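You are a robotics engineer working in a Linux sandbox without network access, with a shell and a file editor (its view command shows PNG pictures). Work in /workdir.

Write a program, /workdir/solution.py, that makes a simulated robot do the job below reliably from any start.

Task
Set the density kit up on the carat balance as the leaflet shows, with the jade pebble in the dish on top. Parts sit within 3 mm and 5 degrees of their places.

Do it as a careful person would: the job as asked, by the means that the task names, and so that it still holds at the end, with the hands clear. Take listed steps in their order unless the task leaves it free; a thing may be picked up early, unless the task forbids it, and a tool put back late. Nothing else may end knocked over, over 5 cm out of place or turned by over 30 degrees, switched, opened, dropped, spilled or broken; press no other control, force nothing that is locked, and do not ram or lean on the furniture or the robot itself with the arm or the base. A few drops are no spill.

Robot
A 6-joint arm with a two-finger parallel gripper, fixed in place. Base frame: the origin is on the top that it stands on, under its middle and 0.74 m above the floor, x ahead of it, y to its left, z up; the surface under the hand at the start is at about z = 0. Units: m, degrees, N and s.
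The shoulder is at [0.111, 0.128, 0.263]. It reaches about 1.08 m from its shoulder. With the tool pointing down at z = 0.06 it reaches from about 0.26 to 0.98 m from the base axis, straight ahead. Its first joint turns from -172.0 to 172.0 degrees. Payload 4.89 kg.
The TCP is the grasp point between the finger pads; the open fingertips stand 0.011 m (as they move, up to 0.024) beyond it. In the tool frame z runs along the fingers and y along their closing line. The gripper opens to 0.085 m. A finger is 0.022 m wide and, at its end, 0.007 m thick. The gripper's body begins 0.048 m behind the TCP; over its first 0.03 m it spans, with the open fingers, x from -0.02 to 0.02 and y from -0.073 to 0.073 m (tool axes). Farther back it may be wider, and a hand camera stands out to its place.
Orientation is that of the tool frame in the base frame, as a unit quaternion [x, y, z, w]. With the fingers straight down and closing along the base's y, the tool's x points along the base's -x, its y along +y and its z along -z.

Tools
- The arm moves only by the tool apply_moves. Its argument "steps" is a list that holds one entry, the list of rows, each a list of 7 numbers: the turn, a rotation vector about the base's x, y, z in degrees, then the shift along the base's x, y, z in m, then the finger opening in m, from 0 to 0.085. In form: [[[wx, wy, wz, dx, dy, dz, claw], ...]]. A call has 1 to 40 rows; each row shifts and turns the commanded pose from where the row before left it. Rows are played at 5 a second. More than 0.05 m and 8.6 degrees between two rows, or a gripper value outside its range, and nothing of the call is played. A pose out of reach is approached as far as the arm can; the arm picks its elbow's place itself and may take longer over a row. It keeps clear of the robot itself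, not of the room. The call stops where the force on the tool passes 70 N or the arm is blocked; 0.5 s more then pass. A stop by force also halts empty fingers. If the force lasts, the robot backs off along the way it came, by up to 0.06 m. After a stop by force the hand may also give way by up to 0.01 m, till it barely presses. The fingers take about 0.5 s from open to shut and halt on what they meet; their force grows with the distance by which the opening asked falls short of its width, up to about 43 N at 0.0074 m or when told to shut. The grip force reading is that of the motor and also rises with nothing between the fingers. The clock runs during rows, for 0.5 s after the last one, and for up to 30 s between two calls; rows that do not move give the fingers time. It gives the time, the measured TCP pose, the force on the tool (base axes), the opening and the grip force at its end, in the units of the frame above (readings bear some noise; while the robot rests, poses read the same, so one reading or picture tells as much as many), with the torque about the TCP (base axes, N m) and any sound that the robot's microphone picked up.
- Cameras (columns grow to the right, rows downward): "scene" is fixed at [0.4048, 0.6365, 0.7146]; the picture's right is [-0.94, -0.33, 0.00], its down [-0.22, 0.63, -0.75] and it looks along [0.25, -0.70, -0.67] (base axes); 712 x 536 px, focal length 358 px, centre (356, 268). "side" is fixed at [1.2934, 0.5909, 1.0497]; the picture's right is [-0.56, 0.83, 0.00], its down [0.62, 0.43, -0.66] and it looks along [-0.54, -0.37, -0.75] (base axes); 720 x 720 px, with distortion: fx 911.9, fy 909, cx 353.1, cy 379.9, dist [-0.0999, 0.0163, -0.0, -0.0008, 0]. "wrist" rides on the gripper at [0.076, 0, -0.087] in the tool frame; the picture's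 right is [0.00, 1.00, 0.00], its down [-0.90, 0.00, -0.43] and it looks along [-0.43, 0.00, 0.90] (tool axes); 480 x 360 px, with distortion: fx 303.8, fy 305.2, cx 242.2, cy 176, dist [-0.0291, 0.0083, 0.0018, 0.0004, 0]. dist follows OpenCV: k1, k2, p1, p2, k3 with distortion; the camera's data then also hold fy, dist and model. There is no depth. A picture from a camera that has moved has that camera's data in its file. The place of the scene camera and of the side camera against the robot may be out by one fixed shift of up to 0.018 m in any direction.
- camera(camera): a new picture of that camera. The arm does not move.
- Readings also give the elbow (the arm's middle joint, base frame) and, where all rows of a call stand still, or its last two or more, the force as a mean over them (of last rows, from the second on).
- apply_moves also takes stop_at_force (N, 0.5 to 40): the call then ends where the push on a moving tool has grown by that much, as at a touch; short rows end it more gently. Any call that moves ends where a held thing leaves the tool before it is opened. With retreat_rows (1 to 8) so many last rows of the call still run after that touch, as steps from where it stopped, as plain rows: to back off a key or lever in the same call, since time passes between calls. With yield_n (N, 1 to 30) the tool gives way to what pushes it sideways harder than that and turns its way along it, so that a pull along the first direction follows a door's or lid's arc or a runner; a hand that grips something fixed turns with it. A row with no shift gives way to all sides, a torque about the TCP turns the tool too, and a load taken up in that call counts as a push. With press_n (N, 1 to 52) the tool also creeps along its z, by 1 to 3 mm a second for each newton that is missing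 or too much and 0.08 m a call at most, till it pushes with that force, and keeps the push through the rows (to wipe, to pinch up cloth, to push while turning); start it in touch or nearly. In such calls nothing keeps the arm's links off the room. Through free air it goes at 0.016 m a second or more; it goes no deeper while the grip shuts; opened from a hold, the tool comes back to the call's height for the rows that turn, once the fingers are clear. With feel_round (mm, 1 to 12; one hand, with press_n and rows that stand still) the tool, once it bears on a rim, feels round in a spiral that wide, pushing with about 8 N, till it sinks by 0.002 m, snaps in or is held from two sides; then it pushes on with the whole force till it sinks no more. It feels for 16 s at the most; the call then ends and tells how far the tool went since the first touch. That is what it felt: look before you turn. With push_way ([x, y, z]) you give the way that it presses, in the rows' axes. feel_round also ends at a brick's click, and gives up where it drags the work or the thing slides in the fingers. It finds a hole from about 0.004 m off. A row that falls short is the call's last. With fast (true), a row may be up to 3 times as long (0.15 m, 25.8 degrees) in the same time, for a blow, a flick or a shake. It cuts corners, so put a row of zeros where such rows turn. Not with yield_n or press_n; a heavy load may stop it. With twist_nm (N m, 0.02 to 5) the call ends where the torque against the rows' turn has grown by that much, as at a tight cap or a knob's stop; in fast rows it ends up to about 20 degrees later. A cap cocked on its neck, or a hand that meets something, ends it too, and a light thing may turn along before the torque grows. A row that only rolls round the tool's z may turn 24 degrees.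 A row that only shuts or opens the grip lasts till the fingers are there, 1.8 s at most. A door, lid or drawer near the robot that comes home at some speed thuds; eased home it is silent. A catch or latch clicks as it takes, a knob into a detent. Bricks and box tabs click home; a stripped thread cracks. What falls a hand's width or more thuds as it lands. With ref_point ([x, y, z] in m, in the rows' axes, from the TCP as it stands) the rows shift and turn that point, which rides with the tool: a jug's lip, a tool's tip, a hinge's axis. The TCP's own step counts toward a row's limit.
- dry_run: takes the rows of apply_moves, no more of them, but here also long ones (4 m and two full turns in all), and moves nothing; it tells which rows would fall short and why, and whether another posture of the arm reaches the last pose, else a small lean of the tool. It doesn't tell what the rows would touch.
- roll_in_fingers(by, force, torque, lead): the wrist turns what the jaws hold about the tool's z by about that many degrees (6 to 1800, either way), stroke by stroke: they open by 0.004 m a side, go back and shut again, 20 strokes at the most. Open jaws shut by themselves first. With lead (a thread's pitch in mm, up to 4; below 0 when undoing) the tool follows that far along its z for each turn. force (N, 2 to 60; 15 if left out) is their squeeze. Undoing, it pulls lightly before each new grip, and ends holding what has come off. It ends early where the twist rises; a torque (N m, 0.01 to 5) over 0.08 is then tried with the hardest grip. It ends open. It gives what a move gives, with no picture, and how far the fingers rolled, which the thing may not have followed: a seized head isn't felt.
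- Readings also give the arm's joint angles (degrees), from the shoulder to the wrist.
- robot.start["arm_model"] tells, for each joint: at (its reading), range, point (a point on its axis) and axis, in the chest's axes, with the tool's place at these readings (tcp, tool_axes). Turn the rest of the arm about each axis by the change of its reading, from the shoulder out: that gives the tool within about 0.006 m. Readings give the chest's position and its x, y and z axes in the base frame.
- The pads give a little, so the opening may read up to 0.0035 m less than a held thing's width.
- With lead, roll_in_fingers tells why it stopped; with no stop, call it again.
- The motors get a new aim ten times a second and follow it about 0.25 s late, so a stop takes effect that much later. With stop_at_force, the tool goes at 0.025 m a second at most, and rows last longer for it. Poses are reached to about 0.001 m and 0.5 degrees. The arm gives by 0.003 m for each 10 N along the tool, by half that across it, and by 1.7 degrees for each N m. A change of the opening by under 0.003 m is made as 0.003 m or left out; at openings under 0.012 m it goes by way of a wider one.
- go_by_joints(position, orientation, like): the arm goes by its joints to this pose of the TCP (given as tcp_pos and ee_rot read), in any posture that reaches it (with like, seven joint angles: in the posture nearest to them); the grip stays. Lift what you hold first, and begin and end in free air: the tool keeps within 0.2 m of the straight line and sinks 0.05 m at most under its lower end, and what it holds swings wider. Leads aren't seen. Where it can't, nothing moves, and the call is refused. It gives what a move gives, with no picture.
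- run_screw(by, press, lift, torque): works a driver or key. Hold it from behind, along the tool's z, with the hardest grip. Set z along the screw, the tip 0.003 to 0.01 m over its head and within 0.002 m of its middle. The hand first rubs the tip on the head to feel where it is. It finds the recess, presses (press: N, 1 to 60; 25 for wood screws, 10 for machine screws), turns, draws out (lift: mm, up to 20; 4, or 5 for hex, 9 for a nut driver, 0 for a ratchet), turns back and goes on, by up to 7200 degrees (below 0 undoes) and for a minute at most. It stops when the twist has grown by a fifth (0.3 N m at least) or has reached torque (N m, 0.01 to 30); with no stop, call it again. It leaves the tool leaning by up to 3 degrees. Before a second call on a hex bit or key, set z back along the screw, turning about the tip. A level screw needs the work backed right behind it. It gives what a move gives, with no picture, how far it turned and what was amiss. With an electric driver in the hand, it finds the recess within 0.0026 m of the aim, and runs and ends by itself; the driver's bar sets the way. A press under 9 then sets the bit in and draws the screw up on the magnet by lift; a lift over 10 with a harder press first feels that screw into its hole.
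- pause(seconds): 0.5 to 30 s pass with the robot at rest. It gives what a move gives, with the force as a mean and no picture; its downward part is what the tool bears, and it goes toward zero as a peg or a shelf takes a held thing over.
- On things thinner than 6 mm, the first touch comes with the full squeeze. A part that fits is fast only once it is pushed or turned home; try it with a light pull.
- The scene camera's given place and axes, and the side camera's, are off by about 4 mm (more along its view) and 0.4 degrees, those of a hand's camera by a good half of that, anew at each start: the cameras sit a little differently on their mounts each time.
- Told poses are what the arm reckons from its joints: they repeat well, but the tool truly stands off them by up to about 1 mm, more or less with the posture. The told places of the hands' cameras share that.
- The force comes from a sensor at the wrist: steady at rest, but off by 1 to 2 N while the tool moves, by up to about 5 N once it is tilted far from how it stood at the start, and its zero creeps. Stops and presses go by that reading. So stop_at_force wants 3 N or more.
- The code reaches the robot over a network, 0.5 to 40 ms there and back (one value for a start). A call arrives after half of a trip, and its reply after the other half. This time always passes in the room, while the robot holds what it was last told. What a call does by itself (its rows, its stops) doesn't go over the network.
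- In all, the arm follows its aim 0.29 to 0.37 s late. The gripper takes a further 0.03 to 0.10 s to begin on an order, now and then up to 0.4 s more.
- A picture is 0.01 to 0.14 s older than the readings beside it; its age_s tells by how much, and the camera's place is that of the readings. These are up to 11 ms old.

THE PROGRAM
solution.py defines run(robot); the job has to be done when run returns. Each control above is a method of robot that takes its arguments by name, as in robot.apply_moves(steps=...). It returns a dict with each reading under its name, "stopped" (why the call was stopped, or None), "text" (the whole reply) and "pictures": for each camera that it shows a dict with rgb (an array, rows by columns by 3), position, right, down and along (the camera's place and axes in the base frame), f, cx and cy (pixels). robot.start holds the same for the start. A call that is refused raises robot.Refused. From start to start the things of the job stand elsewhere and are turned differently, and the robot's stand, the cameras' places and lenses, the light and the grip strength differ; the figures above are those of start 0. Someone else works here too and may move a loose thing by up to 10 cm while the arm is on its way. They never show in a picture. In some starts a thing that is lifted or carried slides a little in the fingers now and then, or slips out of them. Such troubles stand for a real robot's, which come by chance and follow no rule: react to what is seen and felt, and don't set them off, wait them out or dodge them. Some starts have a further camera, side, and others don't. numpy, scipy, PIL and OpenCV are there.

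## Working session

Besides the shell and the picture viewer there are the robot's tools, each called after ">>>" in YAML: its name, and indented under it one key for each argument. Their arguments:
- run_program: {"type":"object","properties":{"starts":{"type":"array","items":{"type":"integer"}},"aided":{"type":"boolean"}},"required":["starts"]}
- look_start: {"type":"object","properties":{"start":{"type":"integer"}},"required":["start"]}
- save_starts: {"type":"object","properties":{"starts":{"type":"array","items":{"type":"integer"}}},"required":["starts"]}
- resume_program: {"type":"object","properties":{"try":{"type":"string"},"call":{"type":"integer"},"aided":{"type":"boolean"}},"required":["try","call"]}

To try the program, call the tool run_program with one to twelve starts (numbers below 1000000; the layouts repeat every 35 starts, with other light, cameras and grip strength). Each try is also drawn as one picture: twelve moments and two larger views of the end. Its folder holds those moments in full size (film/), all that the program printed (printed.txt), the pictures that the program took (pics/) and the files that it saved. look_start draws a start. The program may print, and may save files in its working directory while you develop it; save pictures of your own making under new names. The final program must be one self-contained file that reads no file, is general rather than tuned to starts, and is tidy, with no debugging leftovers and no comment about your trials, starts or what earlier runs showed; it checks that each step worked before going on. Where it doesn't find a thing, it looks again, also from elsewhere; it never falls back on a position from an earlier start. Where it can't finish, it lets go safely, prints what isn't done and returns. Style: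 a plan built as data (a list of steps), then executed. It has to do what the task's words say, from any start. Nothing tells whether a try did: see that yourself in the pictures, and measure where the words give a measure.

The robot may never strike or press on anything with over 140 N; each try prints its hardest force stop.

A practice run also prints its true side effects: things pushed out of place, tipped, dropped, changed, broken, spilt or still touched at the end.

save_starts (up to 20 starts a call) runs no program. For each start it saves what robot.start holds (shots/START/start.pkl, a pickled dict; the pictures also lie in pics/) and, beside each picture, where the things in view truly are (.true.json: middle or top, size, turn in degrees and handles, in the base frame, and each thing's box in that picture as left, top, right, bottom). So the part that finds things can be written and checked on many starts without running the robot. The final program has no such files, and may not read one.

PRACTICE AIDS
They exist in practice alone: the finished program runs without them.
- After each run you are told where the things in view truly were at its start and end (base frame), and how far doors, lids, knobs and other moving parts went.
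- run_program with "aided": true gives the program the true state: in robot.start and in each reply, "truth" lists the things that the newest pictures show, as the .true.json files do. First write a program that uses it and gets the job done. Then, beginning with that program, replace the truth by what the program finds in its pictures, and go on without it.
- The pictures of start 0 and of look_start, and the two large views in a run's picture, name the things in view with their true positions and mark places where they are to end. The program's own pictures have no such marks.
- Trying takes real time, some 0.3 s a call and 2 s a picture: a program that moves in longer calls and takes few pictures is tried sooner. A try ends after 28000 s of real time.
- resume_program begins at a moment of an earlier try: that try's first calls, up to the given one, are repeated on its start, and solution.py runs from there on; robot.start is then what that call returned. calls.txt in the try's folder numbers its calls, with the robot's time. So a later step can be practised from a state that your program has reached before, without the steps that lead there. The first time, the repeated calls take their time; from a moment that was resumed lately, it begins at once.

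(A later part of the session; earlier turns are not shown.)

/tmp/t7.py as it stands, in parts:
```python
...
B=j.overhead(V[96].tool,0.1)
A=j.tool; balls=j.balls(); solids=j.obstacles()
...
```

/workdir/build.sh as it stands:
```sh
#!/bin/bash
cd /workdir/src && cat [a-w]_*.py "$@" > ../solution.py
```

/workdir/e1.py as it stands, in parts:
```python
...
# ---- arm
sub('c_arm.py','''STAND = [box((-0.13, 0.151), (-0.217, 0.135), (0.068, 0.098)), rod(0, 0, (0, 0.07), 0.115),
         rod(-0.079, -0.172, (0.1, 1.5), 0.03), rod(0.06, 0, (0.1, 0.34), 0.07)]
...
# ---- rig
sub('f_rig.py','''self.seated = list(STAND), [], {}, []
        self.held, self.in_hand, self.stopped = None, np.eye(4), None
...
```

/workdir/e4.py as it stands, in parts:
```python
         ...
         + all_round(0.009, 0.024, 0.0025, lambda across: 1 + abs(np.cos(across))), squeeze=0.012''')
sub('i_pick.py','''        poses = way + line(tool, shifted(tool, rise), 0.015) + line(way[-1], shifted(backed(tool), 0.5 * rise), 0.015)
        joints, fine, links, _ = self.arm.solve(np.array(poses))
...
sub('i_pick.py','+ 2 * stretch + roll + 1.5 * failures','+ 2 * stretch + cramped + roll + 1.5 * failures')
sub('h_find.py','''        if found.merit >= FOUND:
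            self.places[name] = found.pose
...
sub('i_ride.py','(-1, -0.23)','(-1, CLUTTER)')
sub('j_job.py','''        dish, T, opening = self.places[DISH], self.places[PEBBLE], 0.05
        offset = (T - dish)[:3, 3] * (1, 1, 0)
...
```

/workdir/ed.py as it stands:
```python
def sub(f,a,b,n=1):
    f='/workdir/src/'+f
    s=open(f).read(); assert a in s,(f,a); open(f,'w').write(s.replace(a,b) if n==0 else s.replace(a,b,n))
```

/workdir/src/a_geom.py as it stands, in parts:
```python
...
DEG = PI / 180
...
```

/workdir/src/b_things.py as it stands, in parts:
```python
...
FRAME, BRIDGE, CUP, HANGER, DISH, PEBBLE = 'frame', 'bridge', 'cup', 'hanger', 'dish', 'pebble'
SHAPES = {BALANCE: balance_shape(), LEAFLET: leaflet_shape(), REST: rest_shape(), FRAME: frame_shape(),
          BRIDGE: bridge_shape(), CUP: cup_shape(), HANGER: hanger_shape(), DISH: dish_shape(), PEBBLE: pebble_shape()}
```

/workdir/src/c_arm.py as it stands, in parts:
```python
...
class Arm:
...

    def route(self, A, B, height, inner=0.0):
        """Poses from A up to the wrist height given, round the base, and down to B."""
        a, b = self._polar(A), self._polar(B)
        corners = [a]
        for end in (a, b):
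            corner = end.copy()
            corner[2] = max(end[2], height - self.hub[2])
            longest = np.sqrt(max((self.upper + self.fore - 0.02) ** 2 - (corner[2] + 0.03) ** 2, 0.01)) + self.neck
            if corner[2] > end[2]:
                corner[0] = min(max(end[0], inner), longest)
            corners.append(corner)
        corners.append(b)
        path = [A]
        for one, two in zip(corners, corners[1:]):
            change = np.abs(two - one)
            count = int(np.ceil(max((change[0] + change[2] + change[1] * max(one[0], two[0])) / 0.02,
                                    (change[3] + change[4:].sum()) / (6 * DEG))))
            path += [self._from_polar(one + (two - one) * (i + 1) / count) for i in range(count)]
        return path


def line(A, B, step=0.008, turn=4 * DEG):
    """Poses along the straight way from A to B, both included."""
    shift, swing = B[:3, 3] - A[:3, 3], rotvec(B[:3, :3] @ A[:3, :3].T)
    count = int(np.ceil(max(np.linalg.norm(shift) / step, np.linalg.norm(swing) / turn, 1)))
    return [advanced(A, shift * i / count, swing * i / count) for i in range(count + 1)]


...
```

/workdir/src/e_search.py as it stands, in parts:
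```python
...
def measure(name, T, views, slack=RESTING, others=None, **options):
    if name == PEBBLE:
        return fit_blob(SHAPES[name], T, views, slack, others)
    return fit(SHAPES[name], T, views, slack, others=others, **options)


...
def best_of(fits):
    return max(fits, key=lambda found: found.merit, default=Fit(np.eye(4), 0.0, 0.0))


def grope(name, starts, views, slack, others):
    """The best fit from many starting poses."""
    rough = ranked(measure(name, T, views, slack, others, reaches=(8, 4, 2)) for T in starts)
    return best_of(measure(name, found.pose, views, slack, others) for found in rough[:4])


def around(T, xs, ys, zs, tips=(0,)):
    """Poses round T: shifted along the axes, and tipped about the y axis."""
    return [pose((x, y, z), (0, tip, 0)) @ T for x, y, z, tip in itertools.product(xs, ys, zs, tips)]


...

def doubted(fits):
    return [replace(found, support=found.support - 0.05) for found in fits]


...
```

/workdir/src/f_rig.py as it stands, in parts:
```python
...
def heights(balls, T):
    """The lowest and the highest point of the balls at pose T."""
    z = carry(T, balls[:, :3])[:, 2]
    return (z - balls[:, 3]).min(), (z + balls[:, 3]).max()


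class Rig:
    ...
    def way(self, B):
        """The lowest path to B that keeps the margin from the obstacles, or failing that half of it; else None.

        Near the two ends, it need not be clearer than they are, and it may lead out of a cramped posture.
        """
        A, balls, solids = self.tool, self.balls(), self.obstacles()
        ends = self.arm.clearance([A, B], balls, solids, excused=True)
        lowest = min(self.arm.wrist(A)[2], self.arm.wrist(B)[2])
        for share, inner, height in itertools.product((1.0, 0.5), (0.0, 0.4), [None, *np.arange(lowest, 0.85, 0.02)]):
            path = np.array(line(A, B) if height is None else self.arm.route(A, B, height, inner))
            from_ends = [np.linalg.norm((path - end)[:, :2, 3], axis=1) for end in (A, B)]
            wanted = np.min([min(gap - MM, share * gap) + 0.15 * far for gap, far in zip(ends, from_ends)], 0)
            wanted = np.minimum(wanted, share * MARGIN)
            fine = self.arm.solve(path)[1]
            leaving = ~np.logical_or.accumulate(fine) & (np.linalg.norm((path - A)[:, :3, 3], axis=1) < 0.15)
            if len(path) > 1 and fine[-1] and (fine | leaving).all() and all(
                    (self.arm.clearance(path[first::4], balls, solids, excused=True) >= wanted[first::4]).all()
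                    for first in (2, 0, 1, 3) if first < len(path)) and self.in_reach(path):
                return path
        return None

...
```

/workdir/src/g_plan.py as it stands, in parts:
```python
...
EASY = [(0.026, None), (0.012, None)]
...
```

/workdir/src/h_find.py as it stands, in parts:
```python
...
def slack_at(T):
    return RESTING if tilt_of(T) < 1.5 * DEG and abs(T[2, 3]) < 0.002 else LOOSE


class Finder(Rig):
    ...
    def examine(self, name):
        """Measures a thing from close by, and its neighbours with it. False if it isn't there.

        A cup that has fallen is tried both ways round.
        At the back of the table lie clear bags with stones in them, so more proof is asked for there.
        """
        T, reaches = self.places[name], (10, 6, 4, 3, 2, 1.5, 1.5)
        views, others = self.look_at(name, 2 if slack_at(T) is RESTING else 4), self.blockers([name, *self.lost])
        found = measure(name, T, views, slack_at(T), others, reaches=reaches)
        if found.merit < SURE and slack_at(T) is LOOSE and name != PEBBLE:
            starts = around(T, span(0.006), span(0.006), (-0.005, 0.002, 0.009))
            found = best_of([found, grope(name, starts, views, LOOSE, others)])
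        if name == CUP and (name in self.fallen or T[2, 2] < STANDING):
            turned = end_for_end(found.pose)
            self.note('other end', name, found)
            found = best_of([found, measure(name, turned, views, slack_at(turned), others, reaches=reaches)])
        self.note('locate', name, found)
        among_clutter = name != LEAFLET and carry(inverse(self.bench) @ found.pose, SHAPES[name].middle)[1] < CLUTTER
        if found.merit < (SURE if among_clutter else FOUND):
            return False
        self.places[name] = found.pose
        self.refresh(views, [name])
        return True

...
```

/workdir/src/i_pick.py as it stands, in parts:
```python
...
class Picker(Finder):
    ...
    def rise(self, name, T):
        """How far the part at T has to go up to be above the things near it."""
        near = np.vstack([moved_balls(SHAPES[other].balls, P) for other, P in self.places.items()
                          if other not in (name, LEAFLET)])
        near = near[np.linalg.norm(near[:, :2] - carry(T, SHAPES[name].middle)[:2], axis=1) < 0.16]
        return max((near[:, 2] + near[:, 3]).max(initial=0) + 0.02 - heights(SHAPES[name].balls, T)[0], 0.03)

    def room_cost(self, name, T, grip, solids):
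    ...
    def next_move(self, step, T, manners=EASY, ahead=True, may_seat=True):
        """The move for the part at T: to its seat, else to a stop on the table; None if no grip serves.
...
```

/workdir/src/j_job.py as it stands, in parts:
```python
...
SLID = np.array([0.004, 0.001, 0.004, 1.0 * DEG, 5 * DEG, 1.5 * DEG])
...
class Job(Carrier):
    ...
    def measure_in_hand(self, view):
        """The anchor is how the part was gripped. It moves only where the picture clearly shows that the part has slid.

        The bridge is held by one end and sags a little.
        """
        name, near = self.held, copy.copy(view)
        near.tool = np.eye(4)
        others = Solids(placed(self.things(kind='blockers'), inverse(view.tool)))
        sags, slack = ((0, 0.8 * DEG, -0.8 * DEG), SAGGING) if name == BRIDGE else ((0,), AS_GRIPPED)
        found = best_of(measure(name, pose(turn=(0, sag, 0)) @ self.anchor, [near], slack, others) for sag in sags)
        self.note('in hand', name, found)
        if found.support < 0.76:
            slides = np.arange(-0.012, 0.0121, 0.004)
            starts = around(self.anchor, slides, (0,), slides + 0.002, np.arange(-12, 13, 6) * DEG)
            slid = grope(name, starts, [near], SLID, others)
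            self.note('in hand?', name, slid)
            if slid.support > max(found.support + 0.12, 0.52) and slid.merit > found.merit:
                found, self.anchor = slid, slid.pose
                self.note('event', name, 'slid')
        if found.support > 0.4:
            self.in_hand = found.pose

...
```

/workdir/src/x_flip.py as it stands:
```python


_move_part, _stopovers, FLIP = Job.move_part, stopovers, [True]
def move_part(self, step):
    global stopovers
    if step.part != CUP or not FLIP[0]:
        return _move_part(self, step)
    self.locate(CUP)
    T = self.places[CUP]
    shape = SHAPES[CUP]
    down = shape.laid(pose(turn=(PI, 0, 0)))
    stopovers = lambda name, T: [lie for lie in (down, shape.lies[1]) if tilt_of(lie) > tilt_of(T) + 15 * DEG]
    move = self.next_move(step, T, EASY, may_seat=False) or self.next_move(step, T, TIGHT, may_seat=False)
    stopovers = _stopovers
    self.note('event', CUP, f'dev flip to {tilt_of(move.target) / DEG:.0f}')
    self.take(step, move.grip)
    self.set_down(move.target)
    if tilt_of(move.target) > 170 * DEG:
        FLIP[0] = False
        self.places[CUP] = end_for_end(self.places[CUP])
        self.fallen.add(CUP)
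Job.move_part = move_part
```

```bash
cd /workdir && for p in cup frame bridge hanger dish; do echo -n "$p: "; grep -h "in hand $p" runs/03[0-8]*/notes.txt runs/040*/notes.txt | awk '{print $6}' | sort | uniq -c | awk '{printf "%s:%s ",$2,$1}'; echo; done; grep -H -B1 "event cup slid" runs/03[0-8]*/notes.txt runs/040*/notes.txt | grep "in hand?" | cut -c6-110 | awk '{print}' | head -60; grep -c "fell short" runs/03[4-9]*/printed.txt runs/040*/printed.txt | grep -v ":0"; grep -c "no free way" runs/03[4-9]*/printed.txt | grep -v ":0"
```

```text
cup: n0.2:3 n0.3:30 n0.4:10 n0.5:35 n0.6:73 n0.7:291 n0.8:75 n0.9:15 n1.0:11 
frame: n0.3:5 n0.4:6 n0.5:386 n0.6:27 n0.7:2 
bridge: n0.2:10 n0.3:31 n0.4:360 n0.5:62 
hanger: n0.2:308 n0.3:111 n0.4:39 n0.5:7 n0.6:3 
dish: n0.2:1 n0.3:7 n0.4:400 n0.5:6 
030_start19/notes.txt-[41|119] in hand? cup s0.81 n0.8 c1.0 d[-0.   0.1 10.2] r[-0.3  0.1 -0. ]
030_start26/notes.txt-[53|149] in hand? cup s0.85 n0.8 c1.0 d[ 0.4 -0.5 -0.8] r[0.3 0.  0. ]
031_start216/notes.txt-[42|115] in hand? cup s0.80 n0.7 c1.0 d[0.1 0.2 0.9] r[ 0.  -0.1  0. ]
033_start227/notes.txt-[53|142] in hand? cup s0.88 n0.7 c1.0 d[-0.3 -0.1 -4.1] r[-0.1 -0.6 -0. ]
033_start229/notes.txt-[41|115] in hand? cup s0.83 n0.8 c1.0 d[0.3 0.2 7. ] r[-0.4  0.1 -0. ]
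033_start230/notes.txt-[41|116] in hand? cup s0.79 n0.8 c1.0 d[ 0.2 -0.  11.8] r[-0.2  0.   0. ]
034_start236/notes.txt-[86|234] in hand? cup s0.85 n0.8 c1.0 d[-0.5  0.3  0.3] r[-0.  -0.7 -0.1]
034_start236/notes.txt-[87|236] in hand? cup s0.89 n0.8 c1.0 d[ 1.1 -0.1 -0.7] r[0.  0.3 0.2]
034_start238/notes.txt-[62|191] in hand? cup s0.82 n0.9 c1.0 d[-11.    0.6  19.6] r[-0.9 -0.1  0.5]
034_start240/notes.txt-[78|229] in hand? cup s0.84 n0.3 c1.0 d[12.5  0.2  8.9] r[ 0.1 13.8  0.1]
034_start240/notes.txt-[91|275] in hand? cup s0.84 n0.7 c1.0 d[ 0.1  0.2 -0.8] r[-0.1 -0.2  0. ]
035_start244/notes.txt-[55|161] in hand? cup s0.86 n0.7 c1.0 d[-0.1 -0.1 -0.9] r[ 0.1 -0.3  0. ]
035_start244/notes.txt-[68|201] in hand? cup s0.69 n0.8 c1.0 d[0.8 0.2 7.4] r[-0.2 -0.3 -0. ]
036_start250/notes.txt-[53|143] in hand? cup s0.90 n0.8 c1.0 d[ 0.2 -0.  12.6] r[ 0.  -0.3  0. ]
037_start262/notes.txt-[42|117] in hand? cup s0.79 n0.7 c1.0 d[-0.5 -0.  -2.9] r[ 0.3 -0.5  0. ]
037_start268/notes.txt-[41|110] in hand? cup s0.79 n0.8 c1.0 d[ 0.  -0.   7.4] r[-0.  -0.1 -0. ]
040_start295/notes.txt-[59|158] in hand? cup s0.77 n0.8 c1.0 d[-0.2 -0.1 -0.9] r[ 0.1  0.6 -0.2]
040_start295/notes.txt-[71|197] in hand? cup s0.83 n0.3 c1.0 d[6.  0.  4.9] r[0.  7.1 0.1]
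040_start295/notes.txt-[72|200] in hand? cup s0.64 n0.4 c1.0 d[-17.7  -0.2   1.8] r[  0.1 -10.8   0.3]
040_start295/notes.txt-[79|221] in hand? cup s0.66 n0.5 c1.0 d[-5.9 -0.  11.2] r[-0.1 -0.3 -0.2]
040_start295/notes.txt-[95|269] in hand? cup s0.72 n0.4 c1.0 d[ 6.7 -0.  -8.6] r[0.1 2.  0.2]
040_start295/notes.txt-[97|274] in hand? cup s0.78 n0.3 c1.0 d[19.  -0.1  0.7] r[-0.  13.8 -0. ]
040_start295/notes.txt-[112|316] in hand? cup s0.74 n0.8 c1.0 d[-1.  -0.1  1.4] r[ 0.3  0.8 -0.7]
040_start296/notes.txt-[41|120] in hand? cup s0.92 n0.2 c1.0 d[-2.5  0.1  6.1] r[ 0.  -0.3 -0.1]
040_start296/notes.txt-[67|220] in hand? cup s0.75 n0.8 c1.0 d[-1.  -0.2  2.6] r[-0.   2.6  0.1]
040_start296/notes.txt-[68|223] in hand? cup s0.78 n0.8 c1.0 d[-0.3  0.   0.8] r[-0.  -0.1  0.2]
040_start296/notes.txt-[80|266] in hand? cup s0.90 n0.6 c1.0 d[-0.8  0.3  0.2] r[-0.2  0.8  0.1]
040_start297/notes.txt-[41|110] in hand? cup s0.74 n0.4 c1.0 d[-3.5  0.6 -3.8] r[-0.1 -4.9 -0.3]
040_start297/notes.txt-[42|112] in hand? cup s0.82 n0.3 c1.0 d[ 9.3 -0.  10.9] r[-0.1 13.  -0.1]
040_start297/notes.txt-[54|150] in hand? cup s0.56 n0.9 c1.0 d[ 0.6  0.1 -0.4] r[ 0.  -0.7 -0.1]
040_start297/notes.txt-[62|183] in hand? cup s0.80 n0.5 c1.0 d[ 0.5  0.2 -1.2] r[-0. -1. -0.]
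040_start297/notes.txt-[80|254] in hand? cup s0.76 n0.6 c1.0 d[-0.4 -0.2 -1.8] r[ 0.  -1.   0.3]
040_start297/notes.txt-[133|446] in hand? cup s0.87 n0.3 c1.0 d[ 6.2  0.2 -8.8] r[-0.   6.1 -0. ]
040_start297/notes.txt-[134|449] in hand? cup s0.93 n0.3 c1.0 d[ 1.9  0.  -0.8] r[-0.1 -7.6 -0.2]
040_start297/notes.txt-[144|488] in hand? cup s0.80 n0.7 c1.0 d[0.7 0.3 2.6] r[-0.1  0.1  0. ]
040_start298/notes.txt-[50|151] in hand? cup s0.89 n0.6 c1.0 d[ 0.5  0.  -1.7] r[-0.  -2.   0.1]
040_start298/notes.txt-[59|186] in hand? cup s0.67 n0.9 c1.0 d[-0.6 -0.2  3.7] r[-0.1 -0.1  0.3]
040_start298/notes.txt-[61|191] in hand? cup s0.69 n0.9 c1.0 d[ 0.8  0.1 -1.8] r[ 0.1 -2.  -0.3]
040_start298/notes.txt-[68|224] in hand? cup s0.69 n0.9 c1.0 d[-1.4 -0.2  3. ] r[-0.   1.5  0.1]
040_start298/notes.txt-[76|254] in hand? cup s0.71 n0.8 c1.0 d[ 1.8 -0.4 -0.9] r[ 0.1  1.7 -0.4]
040_start299/notes.txt-[42|118] in hand? cup s0.78 n0.8 c1.0 d[1.8 0.2 2.4] r[-0.1  0.1  0.3]
040_start299/notes.txt-[58|183] in hand? cup s0.73 n0.9 c1.0 d[-0.9  0.1  1.1] r[ 0.2 -0.1 -0.4]
040_start307/notes.txt-[42|112] in hand? cup s0.92 n0.3 c1.0 d[4.2 0.1 8.8] r[0.1 7.6 0.2]
040_start307/notes.txt-[44|117] in hand? cup s0.92 n0.3 c1.0 d[9.8 0.2 1.8] r[-0.2  8.3 -0.2]
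040_start307/notes.txt-[60|161] in hand? cup s0.84 n0.3 c1.0 d[2.4 0.  4.3] r[0.1 4.1 0.2]
040_start307/notes.txt-[76|227] in hand? cup s0.90 n0.3 c1.0 d[ 2.9 -0.  -2.5] r[ 0.1 -3.6  0.3]
040_start307/notes.txt-[85|260] in hand? cup s0.74 n0.8 c1.0 d[-0.3  0.2 -0.2] r[-0.1  2.1  0.3]
runs/039_start1007/printed.txt:1
runs/040_start295/printed.txt:1
runs/040_start297/printed.txt:1
runs/034_start242/printed.txt:1
```

```bash
cd /workdir && cat > /tmp/e.py <<'EOF'
import sys; sys.path.insert(0,'/workdir')
from ed import sub
sub('c_arm.py','''    def route(self, A, B, height, inner=0.0):
        """Poses from A up to the wrist height given, round the base, and down to B."""''','''    def route(self, A, B, height, inner=0.0, upright=False):
        """Poses from A up to the wrist height given, round the base, if asked with the tool upright, and down to B."""''')
sub('c_arm.py','''        corners.append(b)
''','''        if upright:
            corners[2:2] = [np.r_[corner[:4], 0, 0, 0] for corner in corners[1:]]
        corners.append(b)
''')
sub('f_rig.py','''        for share, inner, height in itertools.product((1.0, 0.5), (0.0, 0.4), [None, *np.arange(lowest, 0.85, 0.02)]):
            path = np.array(line(A, B) if height is None else self.arm.route(A, B, height, inner))
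''','''        manners = (False, True) if max(A[2, 2], B[2, 2]) > -np.cos(20 * DEG) else (False,)
        levels = [None, *np.arange(lowest, 0.85, 0.02)]
        for upright, share, inner, height in itertools.product(manners, (1.0, 0.5), (0.0, 0.4), levels):
            path = np.array(line(A, B) if height is None else self.arm.route(A, B, height, inner, upright))
''')
sub('i_pick.py','''        return max((near[:, 2] + near[:, 3]).max(initial=0) + 0.02 - heights(SHAPES[name].balls, T)[0], 0.03)
''','''        needed = (near[:, 2] + near[:, 3]).max(initial=0) + 0.02 - heights(SHAPES[name].balls, T)[0]
        return np.clip(0.03, needed, needed + 0.03)
''')
sub('j_job.py','''        The bridge is held by one end and sags a little.
''','''        The bridge is held by one end and sags a little. Seen end-on, the cup doesn't show whether it has tipped.
''')
sub('j_job.py','''            starts = around(self.anchor, slides, (0,), slides + 0.002, np.arange(-12, 13, 6) * DEG)
            slid = grope(name, starts, [near], SLID, others)
''','''            end_on = name == CUP and found.seen < 0.5
            tips, slack = ((0,), SLID * (1, 1, 1, 1, 0.1, 1)) if end_on else (np.arange(-12, 13, 6) * DEG, SLID)
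            slid = grope(name, around(self.anchor, slides, (0,), slides + 0.002, tips), [near], slack, others)
''')
sub('e_search.py','''def doubted(fits):
    return [replace(found, support=found.support - 0.05) for found in fits]''','''def doubted(fits, by=0.05):
    return [replace(found, support=found.support - by) for found in fits]''')
sub('h_find.py','''            found = best_of([found, measure(name, turned, views, slack_at(turned), others, reaches=reaches)])
''','''            turned = measure(name, turned, views, slack_at(turned), others, reaches=reaches)
            found = best_of([found, *doubted([turned], 0.02)])
''')
EOF
python /tmp/e.py; OMP_NUM_THREADS=1 python /tmp/t7.py | grep -E "^(low|target)" | cut -c1-100; grep -n "self.rise(" src/[a-w]*.py | cut -c1-170; cat t_sim.py | head -80
```

```text
target [ 0.257 -0.306  0.087] [ 0.257 -0.306  0.21 ] [-0.65  0.38 -0.66] [[ -38.   -5.  150.  165.  
low False way True
target [ 0.254 -0.308  0.087] [ 0.254 -0.308  0.21 ] [-0.37  0.65 -0.66] [[ -38.   -5.  150.  165.  
low False way True
target [ 0.299 -0.136  0.087] [ 0.299 -0.136  0.21 ] [-0.65  0.38 -0.66] [[ -38.   -5.  150.  165.  
low False way True
src/i_pick.py:80:        way, rise = way_in(name, T, tool)[::-2], UP * self.rise(name, T)
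src/i_ride.py:127:            self.ascend(self.overhead(self.tool, self.rise(name, self.tool @ self.in_hand)))
src/i_ride.py:128:            self.go(self.overhead(B, self.rise(name, place)))
src/j_job.py:46:        way, rise = way_in(name, T, T @ grip.pose), self.rise(name, T)
"""kinematic harness: t_sim.py SLIPPROB SEED layouts..."""
from dev import *
import types,io
from multiprocessing import Pool
W=pickle.load(open('worlds.pkl','rb')); PICS=pickle.load(open('shots/0/start.pkl','rb'))
class Robot:
    class Refused(Exception): pass
    def __init__(s,k,p,seed):
        s.start=pickle.load(open(f'shots/{k if k!=7 else 42}/start.pkl','rb')); s.truth={n:T.copy() for n,T in W[k]['places'].items()}; s.p=p; s.rng=np.random.default_rng(seed*100+k)
        s.T=told_pose(s.start); s.w=OPEN; s.held=None; s.log=[]; s.worst=(1,''); s.high=[]; s.rows=0
    def dry_run(s,steps): return {}
    def apply_moves(s,steps,**o):
        j=s.job; stopped=None; chain=[]
        for r in steps[0]:
            s.T=advanced(s.T,r[3:6],np.array(r[:3])*DEG); chain.append(s.T); s.rows+=1
            if s.held and r[6]>s.w+.002: s.truth[s.held]=s.let(s.held,s.T@s.rel); s.held=None
            if not s.held:
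                s.w=r[6]
                g=s.pending
                if g and r[6]<g[1].width and apart(s.T,s.truth[g[0]]@g[1].pose)[0]<.002:
                    s.held=g[0]; s.rel=inverse(s.T)@s.truth.pop(g[0]); s.w=g[1].width; s.pending=None
            elif np.linalg.norm(r[3:6])>.004:
                P=s.T@s.rel; s.high.append(heights(SHAPES[s.held].balls,P)[0])
                if s.rng.random()<s.p/30: s.drop(P); s.w=r[6]; stopped='left'; break
        if np.abs(np.array(steps[0])[:,:6]).max()>0 and not stopped:
            near=[n for n in s.truth if n not in ((s.pending[0],) if s.pending else ())]
            S=Solids([box(span(2),(-1,-.435),(0,2),s.truth[BALANCE]),box((.92,2),span(2),(0,2),s.truth[BALANCE]),box((-2,-.92),span(2),(0,2),s.truth[BALANCE])]+[x for n in near for x in placed(SHAPES[n].solids,s.truth[n])]); g=j.arm.clearance(chain,hand_balls(s.w),S,True).min()
            if s.held and np.abs(np.array(steps[0])[:,3:5]).sum()>.03:
                g=min(g,Solids([TABLE]+[x for n in near for x in placed(SHAPES[n].solids,s.truth[n])]).gaps(balls_at(np.array(chain)@s.rel,SHAPES[s.held].balls)).min())
            if g<s.worst[0] and s.doing not in('release','feel','centre'): s.worst=(g,s.doing)
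        return dict(tcp_pos=s.T[:3,3].copy(),ee_rot=Rotation.from_matrix(s.T[:3,:3]).as_quat(),gripper_width=s.w,stopped=stopped)
    def let(s,n,T):
        if n==PEBBLE and T[2,3]>.1: return flat(*(T[:2,3]+s.rng.normal(0,.003,2)),T[2,3]-.0066)
        if T[2,3]>.055 and tilt_of(T)<.01: return shifted(T,-UP*.0006)
        if any(abs(tilt_of(T)-tilt_of(t))<.01 for t in SHAPES[n].tips): return flat(*T[:2,3])
        return shifted(T,-UP*carry(T,SHAPES[n].edges[:,:3])[:,2].min())
    def drop(s,P):
        n=s.held; sh=SHAPES[n]; s.held=None; B=s.truth[BALANCE]
        S=Solids([(PLATE[0],PLATE[1]+.1*UP,False)]+[x for m,T in s.truth.items() for x in placed(SHAPES[m].solids,T)])
        for k in range(999):
            T=flat(*(carry(P,sh.middle)[:2]+s.rng.normal(0,.03+.001*k,2)),0,s.rng.uniform(0,7))@sh.lies[s.rng.integers(len(sh.lies))]
            if S.gaps(moved_balls(sh.balls,T)[None])[0]>0.002 and sh.gap(moved_balls(hand_balls(s.w),inverse(T)@s.T))>.001 and -.2<carry(inverse(B)@T,sh.middle)[1]<.24: break
        s.truth[n]=T; s.log.append(f'drop {n} t{tilt_of(T)/DEG:.0f} {carry(inverse(B)@T,sh.middle)[:2].round(2)}')
class Sim(Job):
    def look(s): return types.SimpleNamespace(eye=(s.tool@s.mount)[:3,3],tool=s.tool.copy())
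    def survey(s):
        import dev; B=s.robot.truth[BALANCE]; dev.spot_balance=lambda v:[(1,B)]; dev.fit=lambda sh,T,*a,**k: Fit(T,1,3); dev.View=lambda p: None
        Job.survey(s)
    def shows_balance(s,views,T):
        if len(views)<3: s.robot.log.append(f'FEW balance views {len(views)}')
        s.bench=s.places[BALANCE]=T; s.room=walls_round(T); return True
    def table_sweep(s,views):
        if len(views)<9: s.robot.log.append(f'FEW table views {len(views)}')
    def sight(s,n,*a,**k): return [Fit(s.robot.truth[n],1,3)]
    def refresh(s,*a): pass
    def examine(s,n):
        s.robot.doing='examine'; k=2 if slack_at(s.places[n]) is RESTING else 4
        if len(s.look_at(n,k))<k: s.robot.log.append(f'FEW views {n}')
        s.places[n]=s.robot.truth[n]; return True
    def find_again(s,n):
        s.robot.doing='find'; s.lost.discard(n); s.places[n]=s.robot.truth[n]
        if len(s.look_round(s.places[n][:3,3]*(1,1,0)+.03*UP,.38,4,[n]))<4: s.robot.log.append(f'FEW far views {n}')
        return s.examine(n)
    def confirm(s,n): return s.places[n]
    def measure_in_hand(s,v): pass
    def aim_at(s,step,t): s.check_hand(); return t
    def is_seated(s,step,views,l=0):
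        if len(views)<3: s.robot.log.append(f'FEW seat views {step.part}')
        s.places[step.part]=s.robot.truth[step.part]; return s.on_seat(step,s.places[step.part])
    def take(s,step,g): s.robot.doing='take '+step.part; s.robot.pending=(step.part,g); Job.take(s,step,g)
    def carry_over(s,p): s.robot.doing='carry '+s.held; Job.carry_over(s,p); s.robot.doing='put '+s.held
    def low_way(s,B):
        t=time.process_time(); p=Job.low_way(s,B); s.robot.t=max(getattr(s.robot,'t',0),time.process_time()-t); return p
    def release(s,T): s.robot.doing='release'; Job.release(s,T); s.robot.doing='after'
    def feel_cup(s): s.robot.doing='feel'; Job.feel_cup(s); s.places[CUP]=s.robot.truth[CUP]; s.fallen-={CUP} if s.places[CUP][2,2]>0 else set()
    def centre_pebble(s): s.robot.doing='centre'; Job.centre_pebble(s); s.robot.truth[PEBBLE][:2,3]=s.places[BALANCE][:2,3]; s.robot.doing='after'
    def note(s,what,name,x=None,*m):
        if what=='way' and (x=='high' or VERBOSE): s.robot.log.append(f'{name} {x}')
        if what=='event' and m: s.robot.log.append(f'{m[0]}')
VERBOSE=os.environ.get('V')
```

```bash
cd /workdir && sed -i 's/def is_seated(s,step,views,l=0):/def is_seated(s,step,views,l=0,p=0):/' t_sim.py && python - <<'EOF'
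s=open('src/x_flip.py').read()
s=s.replace("    move = self.next_move(step, T, EASY, may_seat=False)","    self.seats = lambda step: []\n    move = self.next_move(step, T, EASY, may_seat=False)").replace("    stopovers = _stopovers\n","    stopovers = _stopovers\n    del self.seats\n")
open('src/x_flip.py','w').write(s)
EOF
./build.sh x_debug.py x_flip.py; OMP_NUM_THREADS=1 timeout 570 python t_sim.py 0.3 5 2>&1 | cut -c1-210 | tail -40
```

```text
0 ok gap 2 put pebble rows 2299 carry 172 >.1:60 >.18:15 0.4s  drop hanger t0 [0.12 0.07]; drop dish t53 [-0.17  0.06]
1 ok gap 2 put pebble rows 1978 carry 151 >.1:62 >.18:22 0.4s  drop pebble t0 [-0.12  0.05]
2 ok gap 1 put bridge rows 4687 carry 279 >.1:48 >.18:15 0.5s  drop bridge t90 [ 0.29 -0.16]; regrasp 90; drop bridge t90 [ 0.22 -0.12]; regrasp 35; drop hanger t62 [-0.18  0.09]; regrasp 62; drop hanger t94 [0
3 ok gap 2 put pebble rows 2049 carry 146 >.1:56 >.18:15 0.4s  drop hanger t62 [-0.14 -0.05]
4 ok gap 2 put pebble rows 2133 carry 138 >.1:46 >.18:15 0.4s  drop cup t0 [0.31 0.15]
5 ok gap 2 put pebble rows 2810 carry 203 >.1:72 >.18:16 0.4s  drop hanger t0 [ 0.14 -0.02]; drop dish t180 [-0.01  0.19]; regrasp 75; drop pebble t0 [-0.33 -0.01]
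6 ok gap 2 put pebble rows 1797 carry 143 >.1:61 >.18:20 0.4s  
7 ok gap 2 put pebble rows 3079 carry 264 >.1:68 >.18:22 0.5s  drop frame t0 [0.14 0.04]; drop bridge t90 [0.17 0.02]; regrasp 0; drop bridge t90 [ 0.19 -0.07]; regrasp 35
8 FAIL there is no room to grip the pebble, or to push it into the open gap 2 take pebble rows 2498 carry 178 >.1:56 >.18:15 0.4s  drop cup t0 [0.05 0.22]; drop hanger t0 [-0.11 -0.06]; drop pebble t0 [-0.12 -0
9 ok gap 2 put pebble rows 1846 carry 134 >.1:66 >.18:23 0.4s  
10 ok gap 2 put pebble rows 3258 carry 196 >.1:51 >.18:16 0.4s  drop frame t0 [ 0.18 -0.15]; drop frame t90 [ 0.14 -0.1 ]; drop bridge t90 [0.16 0.15]; regrasp 35; drop cup t90 [0.15 0.04]; regrasp 0
11 ok gap 2 put pebble rows 2721 carry 212 >.1:94 >.18:30 0.4s  drop frame t0 [0.13 0.03]; drop frame t0 [0.17 0.09]; drop cup t90 [ 0.2  -0.09]; regrasp 0; cup high
12 ok gap 2 put pebble rows 2101 carry 172 >.1:76 >.18:22 0.4s  drop hanger t0 [-0.12  0.05]
13 ok gap 2 put pebble rows 2130 carry 161 >.1:49 >.18:16 0.5s  regrasp 94; drop hanger t0 [-0.22 -0.09]
14 ok gap 2 put pebble rows 3813 carry 217 >.1:63 >.18:18 0.4s  drop cup t90 [ 0.19 -0.08]; regrasp 90; regrasp 0; drop cup t90 [0.24 0.11]; regrasp 0; drop cup t0 [0.23 0.15]; drop cup t0 [-0.12  0.17]; regras
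15 ok gap 2 put pebble rows 2026 carry 168 >.1:76 >.18:23 0.4s  drop hanger t0 [-0.01 -0.12]
16 ok gap 2 put pebble rows 1973 carry 132 >.1:48 >.18:17 0.4s  drop pebble t0 [-0.13  0.12]
17 ok gap 2 put pebble rows 1832 carry 143 >.1:54 >.18:15 0.4s  
18 ok gap 2 put pebble rows 2394 carry 158 >.1:49 >.18:16 0.4s  drop cup t90 [ 0.16 -0.02]; regrasp 0
19 ok gap 2 put pebble rows 2041 carry 157 >.1:78 >.18:30 0.4s  drop pebble t0 [-0.13 -0.08]
20 ok gap 2 put pebble rows 2577 carry 196 >.1:62 >.18:24 0.4s  drop frame t90 [0.13 0.01]; drop hanger t94 [-0.17  0.09]; regrasp 94; drop hanger t94 [0.16 0.08]; regrasp 0
21 FAIL there is no room to grip the dish gap -11 examine rows 4324 carry 159 >.1:35 >.18:5 0.9s  drop cup t90 [ 0.19 -0.05]; regrasp 0; cup high; drop cup t90 [ 0.18 -0.11]; regrasp 90; regrasp 0; drop hanger 
22 ok gap 2 put pebble rows 2020 carry 150 >.1:55 >.18:19 0.4s  drop dish t0 [ 0.02 -0.14]
23 ok gap 2 put pebble rows 2655 carry 164 >.1:48 >.18:17 0.4s  drop frame t0 [ 0.23 -0.05]; drop frame t90 [ 0.15 -0.  ]; drop pebble t0 [-0.31  0.06]; drop pebble t0 [-0.14  0.06]
24 FAIL there is no room to grip the dish gap -11 examine rows 3334 carry 125 >.1:34 >.18:7 0.4s  drop hanger t0 [-0.09 -0.17]; drop dish t53 [ 0.12 -0.01]
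25 ok gap 2 put pebble rows 2391 carry 148 >.1:47 >.18:16 0.7s  drop cup t90 [0.12 0.2 ]; regrasp 0
26 ok gap 2 put pebble rows 2382 carry 170 >.1:48 >.18:16 0.4s  drop frame t0 [ 0.15 -0.05]; drop hanger t0 [-0.27  0.13]; drop pebble t0 [-0.16  0.06]
27 ok gap 2 put pebble rows 1782 carry 143 >.1:48 >.18:17 0.4s  
28 ok gap 2 put pebble rows 1967 carry 152 >.1:57 >.18:15 0.4s  drop frame t0 [ 0.17 -0.07]
29 ok gap 2 put pebble rows 1973 carry 150 >.1:48 >.18:16 0.4s  drop pebble t0 [-0.19  0.06]
30 ok gap 1 take dish rows 3326 carry 229 >.1:54 >.18:16 0.4s  drop hanger t0 [-0.28 -0.09]; drop hanger t94 [-0.17 -0.17]; regrasp 94; hanger high; drop hanger t0 [-0.14 -0.17]; drop dish t53 [-0.18  0.03]; dr
31 ok gap 2 put pebble rows 2611 carry 173 >.1:62 >.18:23 0.4s  drop dish t180 [-0.18  0.14]; regrasp 75; drop dish t180 [-0.3   0.14]; regrasp 75
32 ok gap 2 put pebble rows 2546 carry 181 >.1:64 >.18:23 0.4s  drop bridge t90 [0.13 0.06]; regrasp 35; drop bridge t90 [0.18 0.05]; regrasp 35
33 ok gap 2 put pebble rows 1792 carry 140 >.1:48 >.18:15 0.4s  
34 ok gap 2 put pebble rows 1861 carry 149 >.1:66 >.18:27 0.4s  
```

>>> run_program:
  starts: [330,332,300,301,302,303,304,305]

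```text
start 330: the program ran to its end; ended at 1102 s after 579 calls; force stops 0; side effects: none; picture: runs/041_start330/film.png
truly, at the start (base frame, m): weighing frame middle [0.325, -0.201, 0.072], turned -25.0 degrees; beaker bridge middle [0.285, -0.297, 0.018], turned 71.0 degrees; density cup middle [0.422, -0.154, 0.035], turned -125.0 degrees; basket hanger middle [0.671, -0.61, 0.053], turned -166.0 degrees; weighing dish middle [0.595, -0.542, 0.011], turned -149.0 degrees; jade pebble middle [0.654, -0.655, 0.008], turned -37.0 degrees; carat balance middle [0.483, -0.366, 0.04], turned -45.0 degrees; hanger rest middle [0.682, -0.477, 0.056], turned -45.0 degrees
truly, at the end (base frame, m): weighing frame middle [0.505, -0.343, 0.138], turned -45.0 degrees; beaker bridge middle [0.506, -0.343, 0.08], turned 135.0 degrees; density cup middle [0.506, -0.343, 0.128], turned -100.0 degrees; basket hanger middle [0.505, -0.342, 0.162], turned 135.0 degrees; weighing dish middle [0.505, -0.343, 0.218], turned -150.0 degrees; jade pebble middle [0.505, -0.344, 0.228], turned -6.0 degrees; carat balance middle [0.483, -0.366, 0.04], turned -45.0 degrees; leaflet middle [0.736, -0.225, 0.133], turned -47.0 degrees; hanger rest middle [0.682, -0.477, 0.056], turned -45.0 degrees
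[38|105] event cup dev flip to 90
[47|138] event cup dev flip to 180
[55|173] event cup felt open=False 0.0072
[55|174] event cup at [ 2.  7. 11.] w0.05 o0.076 lean 45 cost 4.2 regrasp 90
[75|237] event cup felt open=False 0.0057
[75|238] event cup at [ 5.  5. 11.] w0.05 o0.076 lean 45 cost 4.2 regrasp 90
[84|270] event cup at [ 4.  4. 63.] w0.051 o0.077 lean 45 cost 3.2 regrasp 0
[92|306] event cup felt open=True 0.0001
The density kit is set up, with the pebble in the dish.

start 332: the program ran to its end; ended at 937 s after 505 calls; force stops 0; side effects: none; picture: runs/041_start332/film.png
truly, at the start (base frame, m): weighing frame middle [0.782, 0.13, 0.072], turned -163.0 degrees; beaker bridge middle [0.777, 0.245, 0.018], turned 156.0 degrees; density cup middle [0.938, 0.033, 0.035], turned -71.0 degrees; basket hanger middle [0.439, 0.057, 0.065], turned -86.0 degrees; weighing dish middle [0.552, 0.304, 0.011], turned 152.0 degrees; jade pebble middle [0.281, 0.238, 0.008], turned -118.0 degrees; hanger rest middle [0.375, 0.067, 0.056], turned -163.0 degrees; carat balance middle [0.6, 0.117, 0.04], turned 180.0 degrees
truly, at the end (base frame, m): weighing frame middle [0.6, 0.085, 0.138], turned 180.0 degrees; beaker bridge middle [0.601, 0.085, 0.08], turned 180.0 degrees; density cup middle [0.601, 0.085, 0.128], turned -34.0 degrees; basket hanger middle [0.6, 0.086, 0.162], turned 0.0 degrees; weighing dish middle [0.6, 0.086, 0.218], turned 128.0 degrees; jade pebble middle [0.6, 0.085, 0.228], turned -144.0 degrees; carat balance middle [0.6, 0.117, 0.04], turned 180.0 degrees; hanger rest middle [0.375, 0.067, 0.056], turned -163.0 degrees; leaflet middle [0.723, -0.211, 0.133], turned 180.0 degrees
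[38|105] event cup dev flip to 90
[47|140] event cup dev flip to 180
[55|171] event cup felt open=False 0.0060
[55|172] event cup at [ 7.  0. 11.] w0.05 o0.076 lean 45 cost 4.2 regrasp 90
[64|206] event cup at [ 9. -0. 23.] w0.05 o0.076 lean 30 cost 2.4 regrasp 0
[72|237] event cup felt open=True 0.0009
The density kit is set up, with the pebble in the dish.

start 300: the program ran to its end; ended at 1357 s after 747 calls; force stops 0; side effects: none; picture: runs/041_start300/film.png
truly, at the start (base frame, m): weighing frame middle [0.633, -0.475, 0.072], turned 123.0 degrees; beaker bridge middle [0.767, -0.432, 0.018], turned 86.0 degrees; density cup middle [0.569, -0.588, 0.035], turned 178.0 degrees; basket hanger middle [0.416, -0.164, 0.053], turned 91.0 degrees; weighing dish middle [0.409, -0.005, 0.011], turned -52.0 degrees; jade pebble middle [0.365, -0.086, 0.008], turned 147.0 degrees; carat balance middle [0.507, -0.341, 0.04], turned 135.0 degrees; hanger rest middle [0.31, -0.19, 0.056], turned 138.0 degrees; leaflet middle [0.312, -0.591, 0.133], turned 128.0 degrees
truly, at the end (base frame, m): weighing frame middle [0.484, -0.364, 0.138], turned 135.0 degrees; beaker bridge middle [0.484, -0.364, 0.08], turned 135.0 degrees; density cup middle [0.484, -0.363, 0.128], turned -20.0 degrees; basket hanger middle [0.484, -0.363, 0.162], turned 135.0 degrees; weighing dish middle [0.484, -0.363, 0.218], turned -86.0 degrees; jade pebble middle [0.485, -0.364, 0.228], turned 148.0 degrees; carat balance middle [0.507, -0.341, 0.04], turned 135.0 degrees; hanger rest middle [0.31, -0.19, 0.056], turned 138.0 degrees; leaflet middle [0.312, -0.591, 0.133], turned 128.0 degrees
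[38|109] event cup dev flip to 90
[47|140] event cup dev flip to 180
[55|176] event cup felt open=False 0.0073
[55|177] event cup at [-0.  7. 11.] w0.05 o0.076 lean 45 cost 4.2 regrasp 90
[64|209] event cup at [ 0.  6. 63.] w0.051 o0.077 lean 45 cost 3.2 regrasp 0
[72|245] event cup felt open=True 0.0006
the arm stopped on its way (stopped in row 23: the held thing left the tool; the commanded pose is now the measured one); trying again
[77|264] event cup slipped [ 0.485 -0.364  0.118]
[103|322] event cup felt open=False 0.0080
[103|323] event cup at [-2. -7. 11.] w0.05 o0.076 lean 45 cost 4.2 regrasp 90
[112|355] event cup at [-2. -7. 61.] w0.051 o0.077 lean 30 cost 1.4 regrasp 0
[120|388] event cup felt open=True 0.0002
The density kit is set up, with the pebble in the dish.

start 301: the program ran to its end; ended at 1178 s after 601 calls; force stops 0; side effects: dk hanger on the floor; picture: runs/041_start301/film.png
truly, at the start (base frame, m): weighing frame middle [0.825, 0.032, 0.072], turned 157.0 degrees; beaker bridge middle [0.821, 0.141, 0.018], turned -43.0 degrees; density cup middle [0.908, -0.064, 0.035], turned -31.0 degrees; basket hanger middle [0.344, 0.169, 0.053], turned -111.0 degrees; weighing dish middle [0.314, -0.189, 0.011], turned -179.0 degrees; jade pebble middle [0.23, 0.121, 0.008], turned -137.0 degrees; carat balance middle [0.55, 0.017, 0.04], turned 180.0 degrees
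truly, at the end (base frame, m): weighing frame middle [0.55, -0.015, 0.138], turned 0.0 degrees; beaker bridge middle [0.55, -0.015, 0.08], turned 0.0 degrees; density cup middle [0.551, -0.015, 0.128], turned -32.0 degrees; basket hanger middle [0.365, 0.995, -0.727], turned -12.0 degrees; weighing dish middle [0.314, -0.189, 0.011], turned -179.0 degrees; jade pebble middle [0.223, 0.128, 0.008], turned -147.0 degrees; leaflet middle [0.614, -0.277, 0.133], turned 171.0 degrees; carat balance middle [0.55, 0.017, 0.04], turned -180.0 degrees
the arm stopped on its way (stopped in row 6: the force on the tool changed by as much as was asked; the commanded pose now lies on the row's line, as far along as the tool got); trying again
the arm stopped on its way (stopped in row 6: the force on the tool changed by as much as was asked; the commanded pose now lies on the row's line, as far along as the tool got); trying again
the arm stopped on its way (stopped in row 6: the force on the tool changed by as much as was asked; the commanded pose now lies on the row's line, as far along as the tool got); trying again
the arm stopped on its way (stopped in row 9: the held thing left the tool; the commanded pose is now the measured one); trying again
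[36|98] event bridge slipped [0.816 0.07  0.031]
[39|106] event frame not seated
[57|142] event frame at [54. 21. 77.] w0.0078 o0.020 lean 15 cost 2.6 regrasp 93
[90|250] event cup dev flip to 90
[99|287] event cup dev flip to 180
[107|323] event cup felt open=False 0.0088
[107|324] event cup at [-4.  6. 11.] w0.05 o0.076 lean 45 cost 4.2 regrasp 90
[116|358] event cup at [-3.  5. 63.] w0.051 o0.077 lean 45 cost 3.2 regrasp 0
[124|391] event cup felt open=True 0.0005
nt call last):
  File "solution.py", line 2310, in run
    job.carry_out()
    ~~~~~~~~~~~~~^^
  File "solution.py", line 2294, in carry_out
    self.move_part(step)
    ~~~~~~~~~~~~~~^^^^^^
  File "solution.py", line 2375, in move_part
    return _move_part(self, step)
  File "solution.py", line 2249, in move_part
    self.locate(name)
    ~~~~~~~~~~~^^^^^^
  File "solution.py", line 1589, in locate
    raise Unable(f"the {name} isn't to be seen")
<run_path>.Unable: the hanger isn't to be seen

Stopped: the hanger isn't to be seen.
Not done: put the hanger onto the frame's pins.
Not done: put the dish onto the hanger's pin.
Not done: put the pebble into the dish.

start 302: the program ran to its end; ended at 902 s after 505 calls; force stops 0; side effects: none; picture: runs/041_start302/film.png
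truly, at the start (base frame, m): weighing frame middle [0.745, -0.014, 0.072], turned -165.0 degrees; beaker bridge middle [0.699, 0.169, 0.018], turned 173.0 degrees; density cup middle [0.873, 0.045, 0.035], turned 67.0 degrees; basket hanger middle [0.312, 0.107, 0.053], turned 48.0 degrees; weighing dish middle [0.485, 0.245, 0.011], turned -152.0 degrees; jade pebble middle [0.223, 0.239, 0.008], turned -161.0 degrees; leaflet middle [0.503, -0.264, 0.133], turned -176.0 degrees; carat balance middle [0.5, 0.067, 0.04], turned 180.0 degrees; hanger rest middle [0.28, 0.005, 0.056], turned 180.0 degrees
truly, at the end (base frame, m): weighing frame middle [0.5, 0.035, 0.138], turned -180.0 degrees; beaker bridge middle [0.5, 0.035, 0.08], turned -180.0 degrees; density cup middle [0.501, 0.035, 0.128], turned 90.0 degrees; basket hanger middle [0.5, 0.035, 0.162], turned 1.0 degrees; weighing dish middle [0.5, 0.035, 0.218], turned 178.0 degrees; jade pebble middle [0.5, 0.035, 0.228], turned 169.0 degrees; carat balance middle [0.5, 0.067, 0.04], turned 180.0 degrees; hanger rest middle [0.28, 0.005, 0.056], turned 180.0 degrees; leaflet middle [0.503, -0.264, 0.133], turned -176.0 degrees
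[40|103] event cup dev flip to 90
[49|136] event cup dev flip to 180
[57|171] event cup felt open=False 0.0078
[57|172] event cup at [ 4.  6. 11.] w0.05 o0.076 lean 45 cost 4.2 regrasp 90
[66|205] event cup at [ 3.  6. 61.] w0.051 o0.077 lean 30 cost 1.4 regrasp 0
[74|238] event cup felt open=True 0.0004
The density kit is set up, with the pebble in the dish.

start 303: the program ran to its end; ended at 935 s after 497 calls; force stops 0; side effects: none; picture: runs/041_start303/film.png
truly, at the start (base frame, m): weighing frame middle [0.138, 0.354, 0.072], turned 119.0 degrees; beaker bridge middle [0.285, 0.388, 0.018], turned 6.0 degrees; density cup middle [0.338, 0.212, 0.035], turned -24.0 degrees; basket hanger middle [0.213, 0.775, 0.053], turned -78.0 degrees; weighing dish middle [0.234, 0.907, 0.011], turned -111.0 degrees; jade pebble middle [0.263, 0.818, 0.008], turned 92.0 degrees; leaflet middle [-0.115, 0.481, 0.133], turned 99.0 degrees; carat balance middle [0.168, 0.55, 0.04], turned 90.0 degrees; hanger rest middle [0.105, 0.77, 0.056], turned 90.0 degrees
truly, at the end (base frame, m): weighing frame middle [0.135, 0.551, 0.138], turned 90.0 degrees; beaker bridge middle [0.135, 0.55, 0.08], turned 90.0 degrees; density cup middle [0.135, 0.55, 0.128], turned 2.0 degrees; basket hanger middle [0.135, 0.551, 0.162], turned -89.0 degrees; weighing dish middle [0.134, 0.551, 0.218], turned -110.0 degrees; jade pebble middle [0.134, 0.552, 0.228], turned 96.0 degrees; carat balance middle [0.168, 0.55, 0.04], turned 90.0 degrees; leaflet middle [-0.115, 0.481, 0.133], turned 99.0 degrees; hanger rest middle [0.105, 0.77, 0.056], turned 90.0 degrees
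[38|103] event cup dev flip to 90
[47|134] event cup dev flip to 180
[55|168] event cup felt open=False 0.0074
[55|169] event cup at [ 7.  2. 11.] w0.05 o0.076 lean 45 cost 4.2 regrasp 90
[64|201] event cup at [ 6.  3. 61.] w0.051 o0.077 lean 33 cost 3.0 regrasp 0
[72|235] event cup felt open=True 0.0006
The density kit is set up, with the pebble in the dish.

start 304: the program ran to its end; ended at 914 s after 486 calls; force stops 0; side effects: none; picture: runs/041_start304/film.png
truly, at the start (base frame, m): weighing frame middle [0.776, -0.013, 0.072], turned 165.0 degrees; beaker bridge middle [0.756, 0.239, 0.018], turned -84.0 degrees; density cup middle [0.743, 0.067, 0.035], turned 13.0 degrees; basket hanger middle [0.403, -0.072, 0.053], turned -112.0 degrees; weighing dish middle [0.312, 0.242, 0.011], turned -49.0 degrees; jade pebble middle [0.241, 0.158, 0.008], turned -155.0 degrees; carat balance middle [0.55, 0.067, 0.04], turned 180.0 degrees; hanger rest middle [0.327, -0.034, 0.056], turned -164.0 degrees
truly, at the end (base frame, m): weighing frame middle [0.55, 0.035, 0.138], turned 180.0 degrees; beaker bridge middle [0.55, 0.035, 0.08], turned -180.0 degrees; density cup middle [0.551, 0.035, 0.128], turned -44.0 degrees; basket hanger middle [0.551, 0.035, 0.162], turned 0.0 degrees; weighing dish middle [0.551, 0.035, 0.218], turned -77.0 degrees; jade pebble middle [0.549, 0.036, 0.228], turned -177.0 degrees; carat balance middle [0.55, 0.068, 0.04], turned -180.0 degrees; leaflet middle [0.587, -0.261, 0.133], turned -179.0 degrees; hanger rest middle [0.327, -0.034, 0.056], turned -164.0 degrees
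[38|97] event cup dev flip to 90
[47|128] event cup dev flip to 180
[55|163] event cup felt open=False 0.0076
[55|164] event cup at [-2.  7. 11.] w0.05 o0.076 lean 45 cost 4.2 regrasp 90
[64|195] event cup at [-2.  7. 61.] w0.051 o0.077 lean 30 cost 1.4 regrasp 0
[72|230] event cup felt open=True 0.0008
The density kit is set up, with the pebble in the dish.

start 305: the program ran to its end; ended at 1040 s after 591 calls; force stops 0; side effects: none; picture: runs/041_start305/film.png
truly, at the start (base frame, m): weighing frame middle [0.026, -0.855, 0.072], turned 121.0 degrees; beaker bridge middle [0.173, -0.806, 0.018], turned 129.0 degrees; density cup middle [0.292, -0.726, 0.035], turned 58.0 degrees; basket hanger middle [0.233, -0.405, 0.053], turned 19.0 degrees; weighing dish middle [0.182, -0.412, 0.011], turned 15.0 degrees; jade pebble middle [0.31, -0.325, 0.008], turned 104.0 degrees; carat balance middle [0.117, -0.6, 0.04], turned 90.0 degrees; hanger rest middle [0.055, -0.38, 0.056], turned 90.0 degrees; leaflet middle [-0.182, -0.539, 0.133], turned 85.0 degrees
truly, at the end (base frame, m): weighing frame middle [0.085, -0.6, 0.138], turned 90.0 degrees; beaker bridge middle [0.085, -0.601, 0.08], turned 90.0 degrees; density cup middle [0.085, -0.6, 0.128], turned -131.0 degrees; basket hanger middle [0.084, -0.6, 0.162], turned 90.0 degrees; weighing dish middle [0.084, -0.6, 0.218], turned 10.0 degrees; jade pebble middle [0.086, -0.6, 0.228], turned 68.0 degrees; carat balance middle [0.117, -0.6, 0.04], turned 90.0 degrees; hanger rest middle [0.055, -0.38, 0.056], turned 90.0 degrees; leaflet middle [-0.182, -0.539, 0.133], turned 85.0 degrees
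[38|103] event cup dev flip to 90
[47|137] event cup dev flip to 180
[55|173] event cup felt open=False 0.0085
[55|174] event cup at [ 2. -7. 11.] w0.05 o0.076 lean 45 cost 4.2 regrasp 90
[64|209] event cup at [ 0. -7. 25.] w0.05 o0.076 lean 47 cost 5.9 regrasp 0
[72|245] event cup felt open=True 0.0007
the cup can't be seen in the same place any more; trying again
the arm stopped on its way (stopped in row 8: the held thing left the tool; the commanded pose is now the measured one); trying again
[112|365] event dish slipped [ 0.152 -0.471  0.123]
The density kit is set up, with the pebble in the dish.
```

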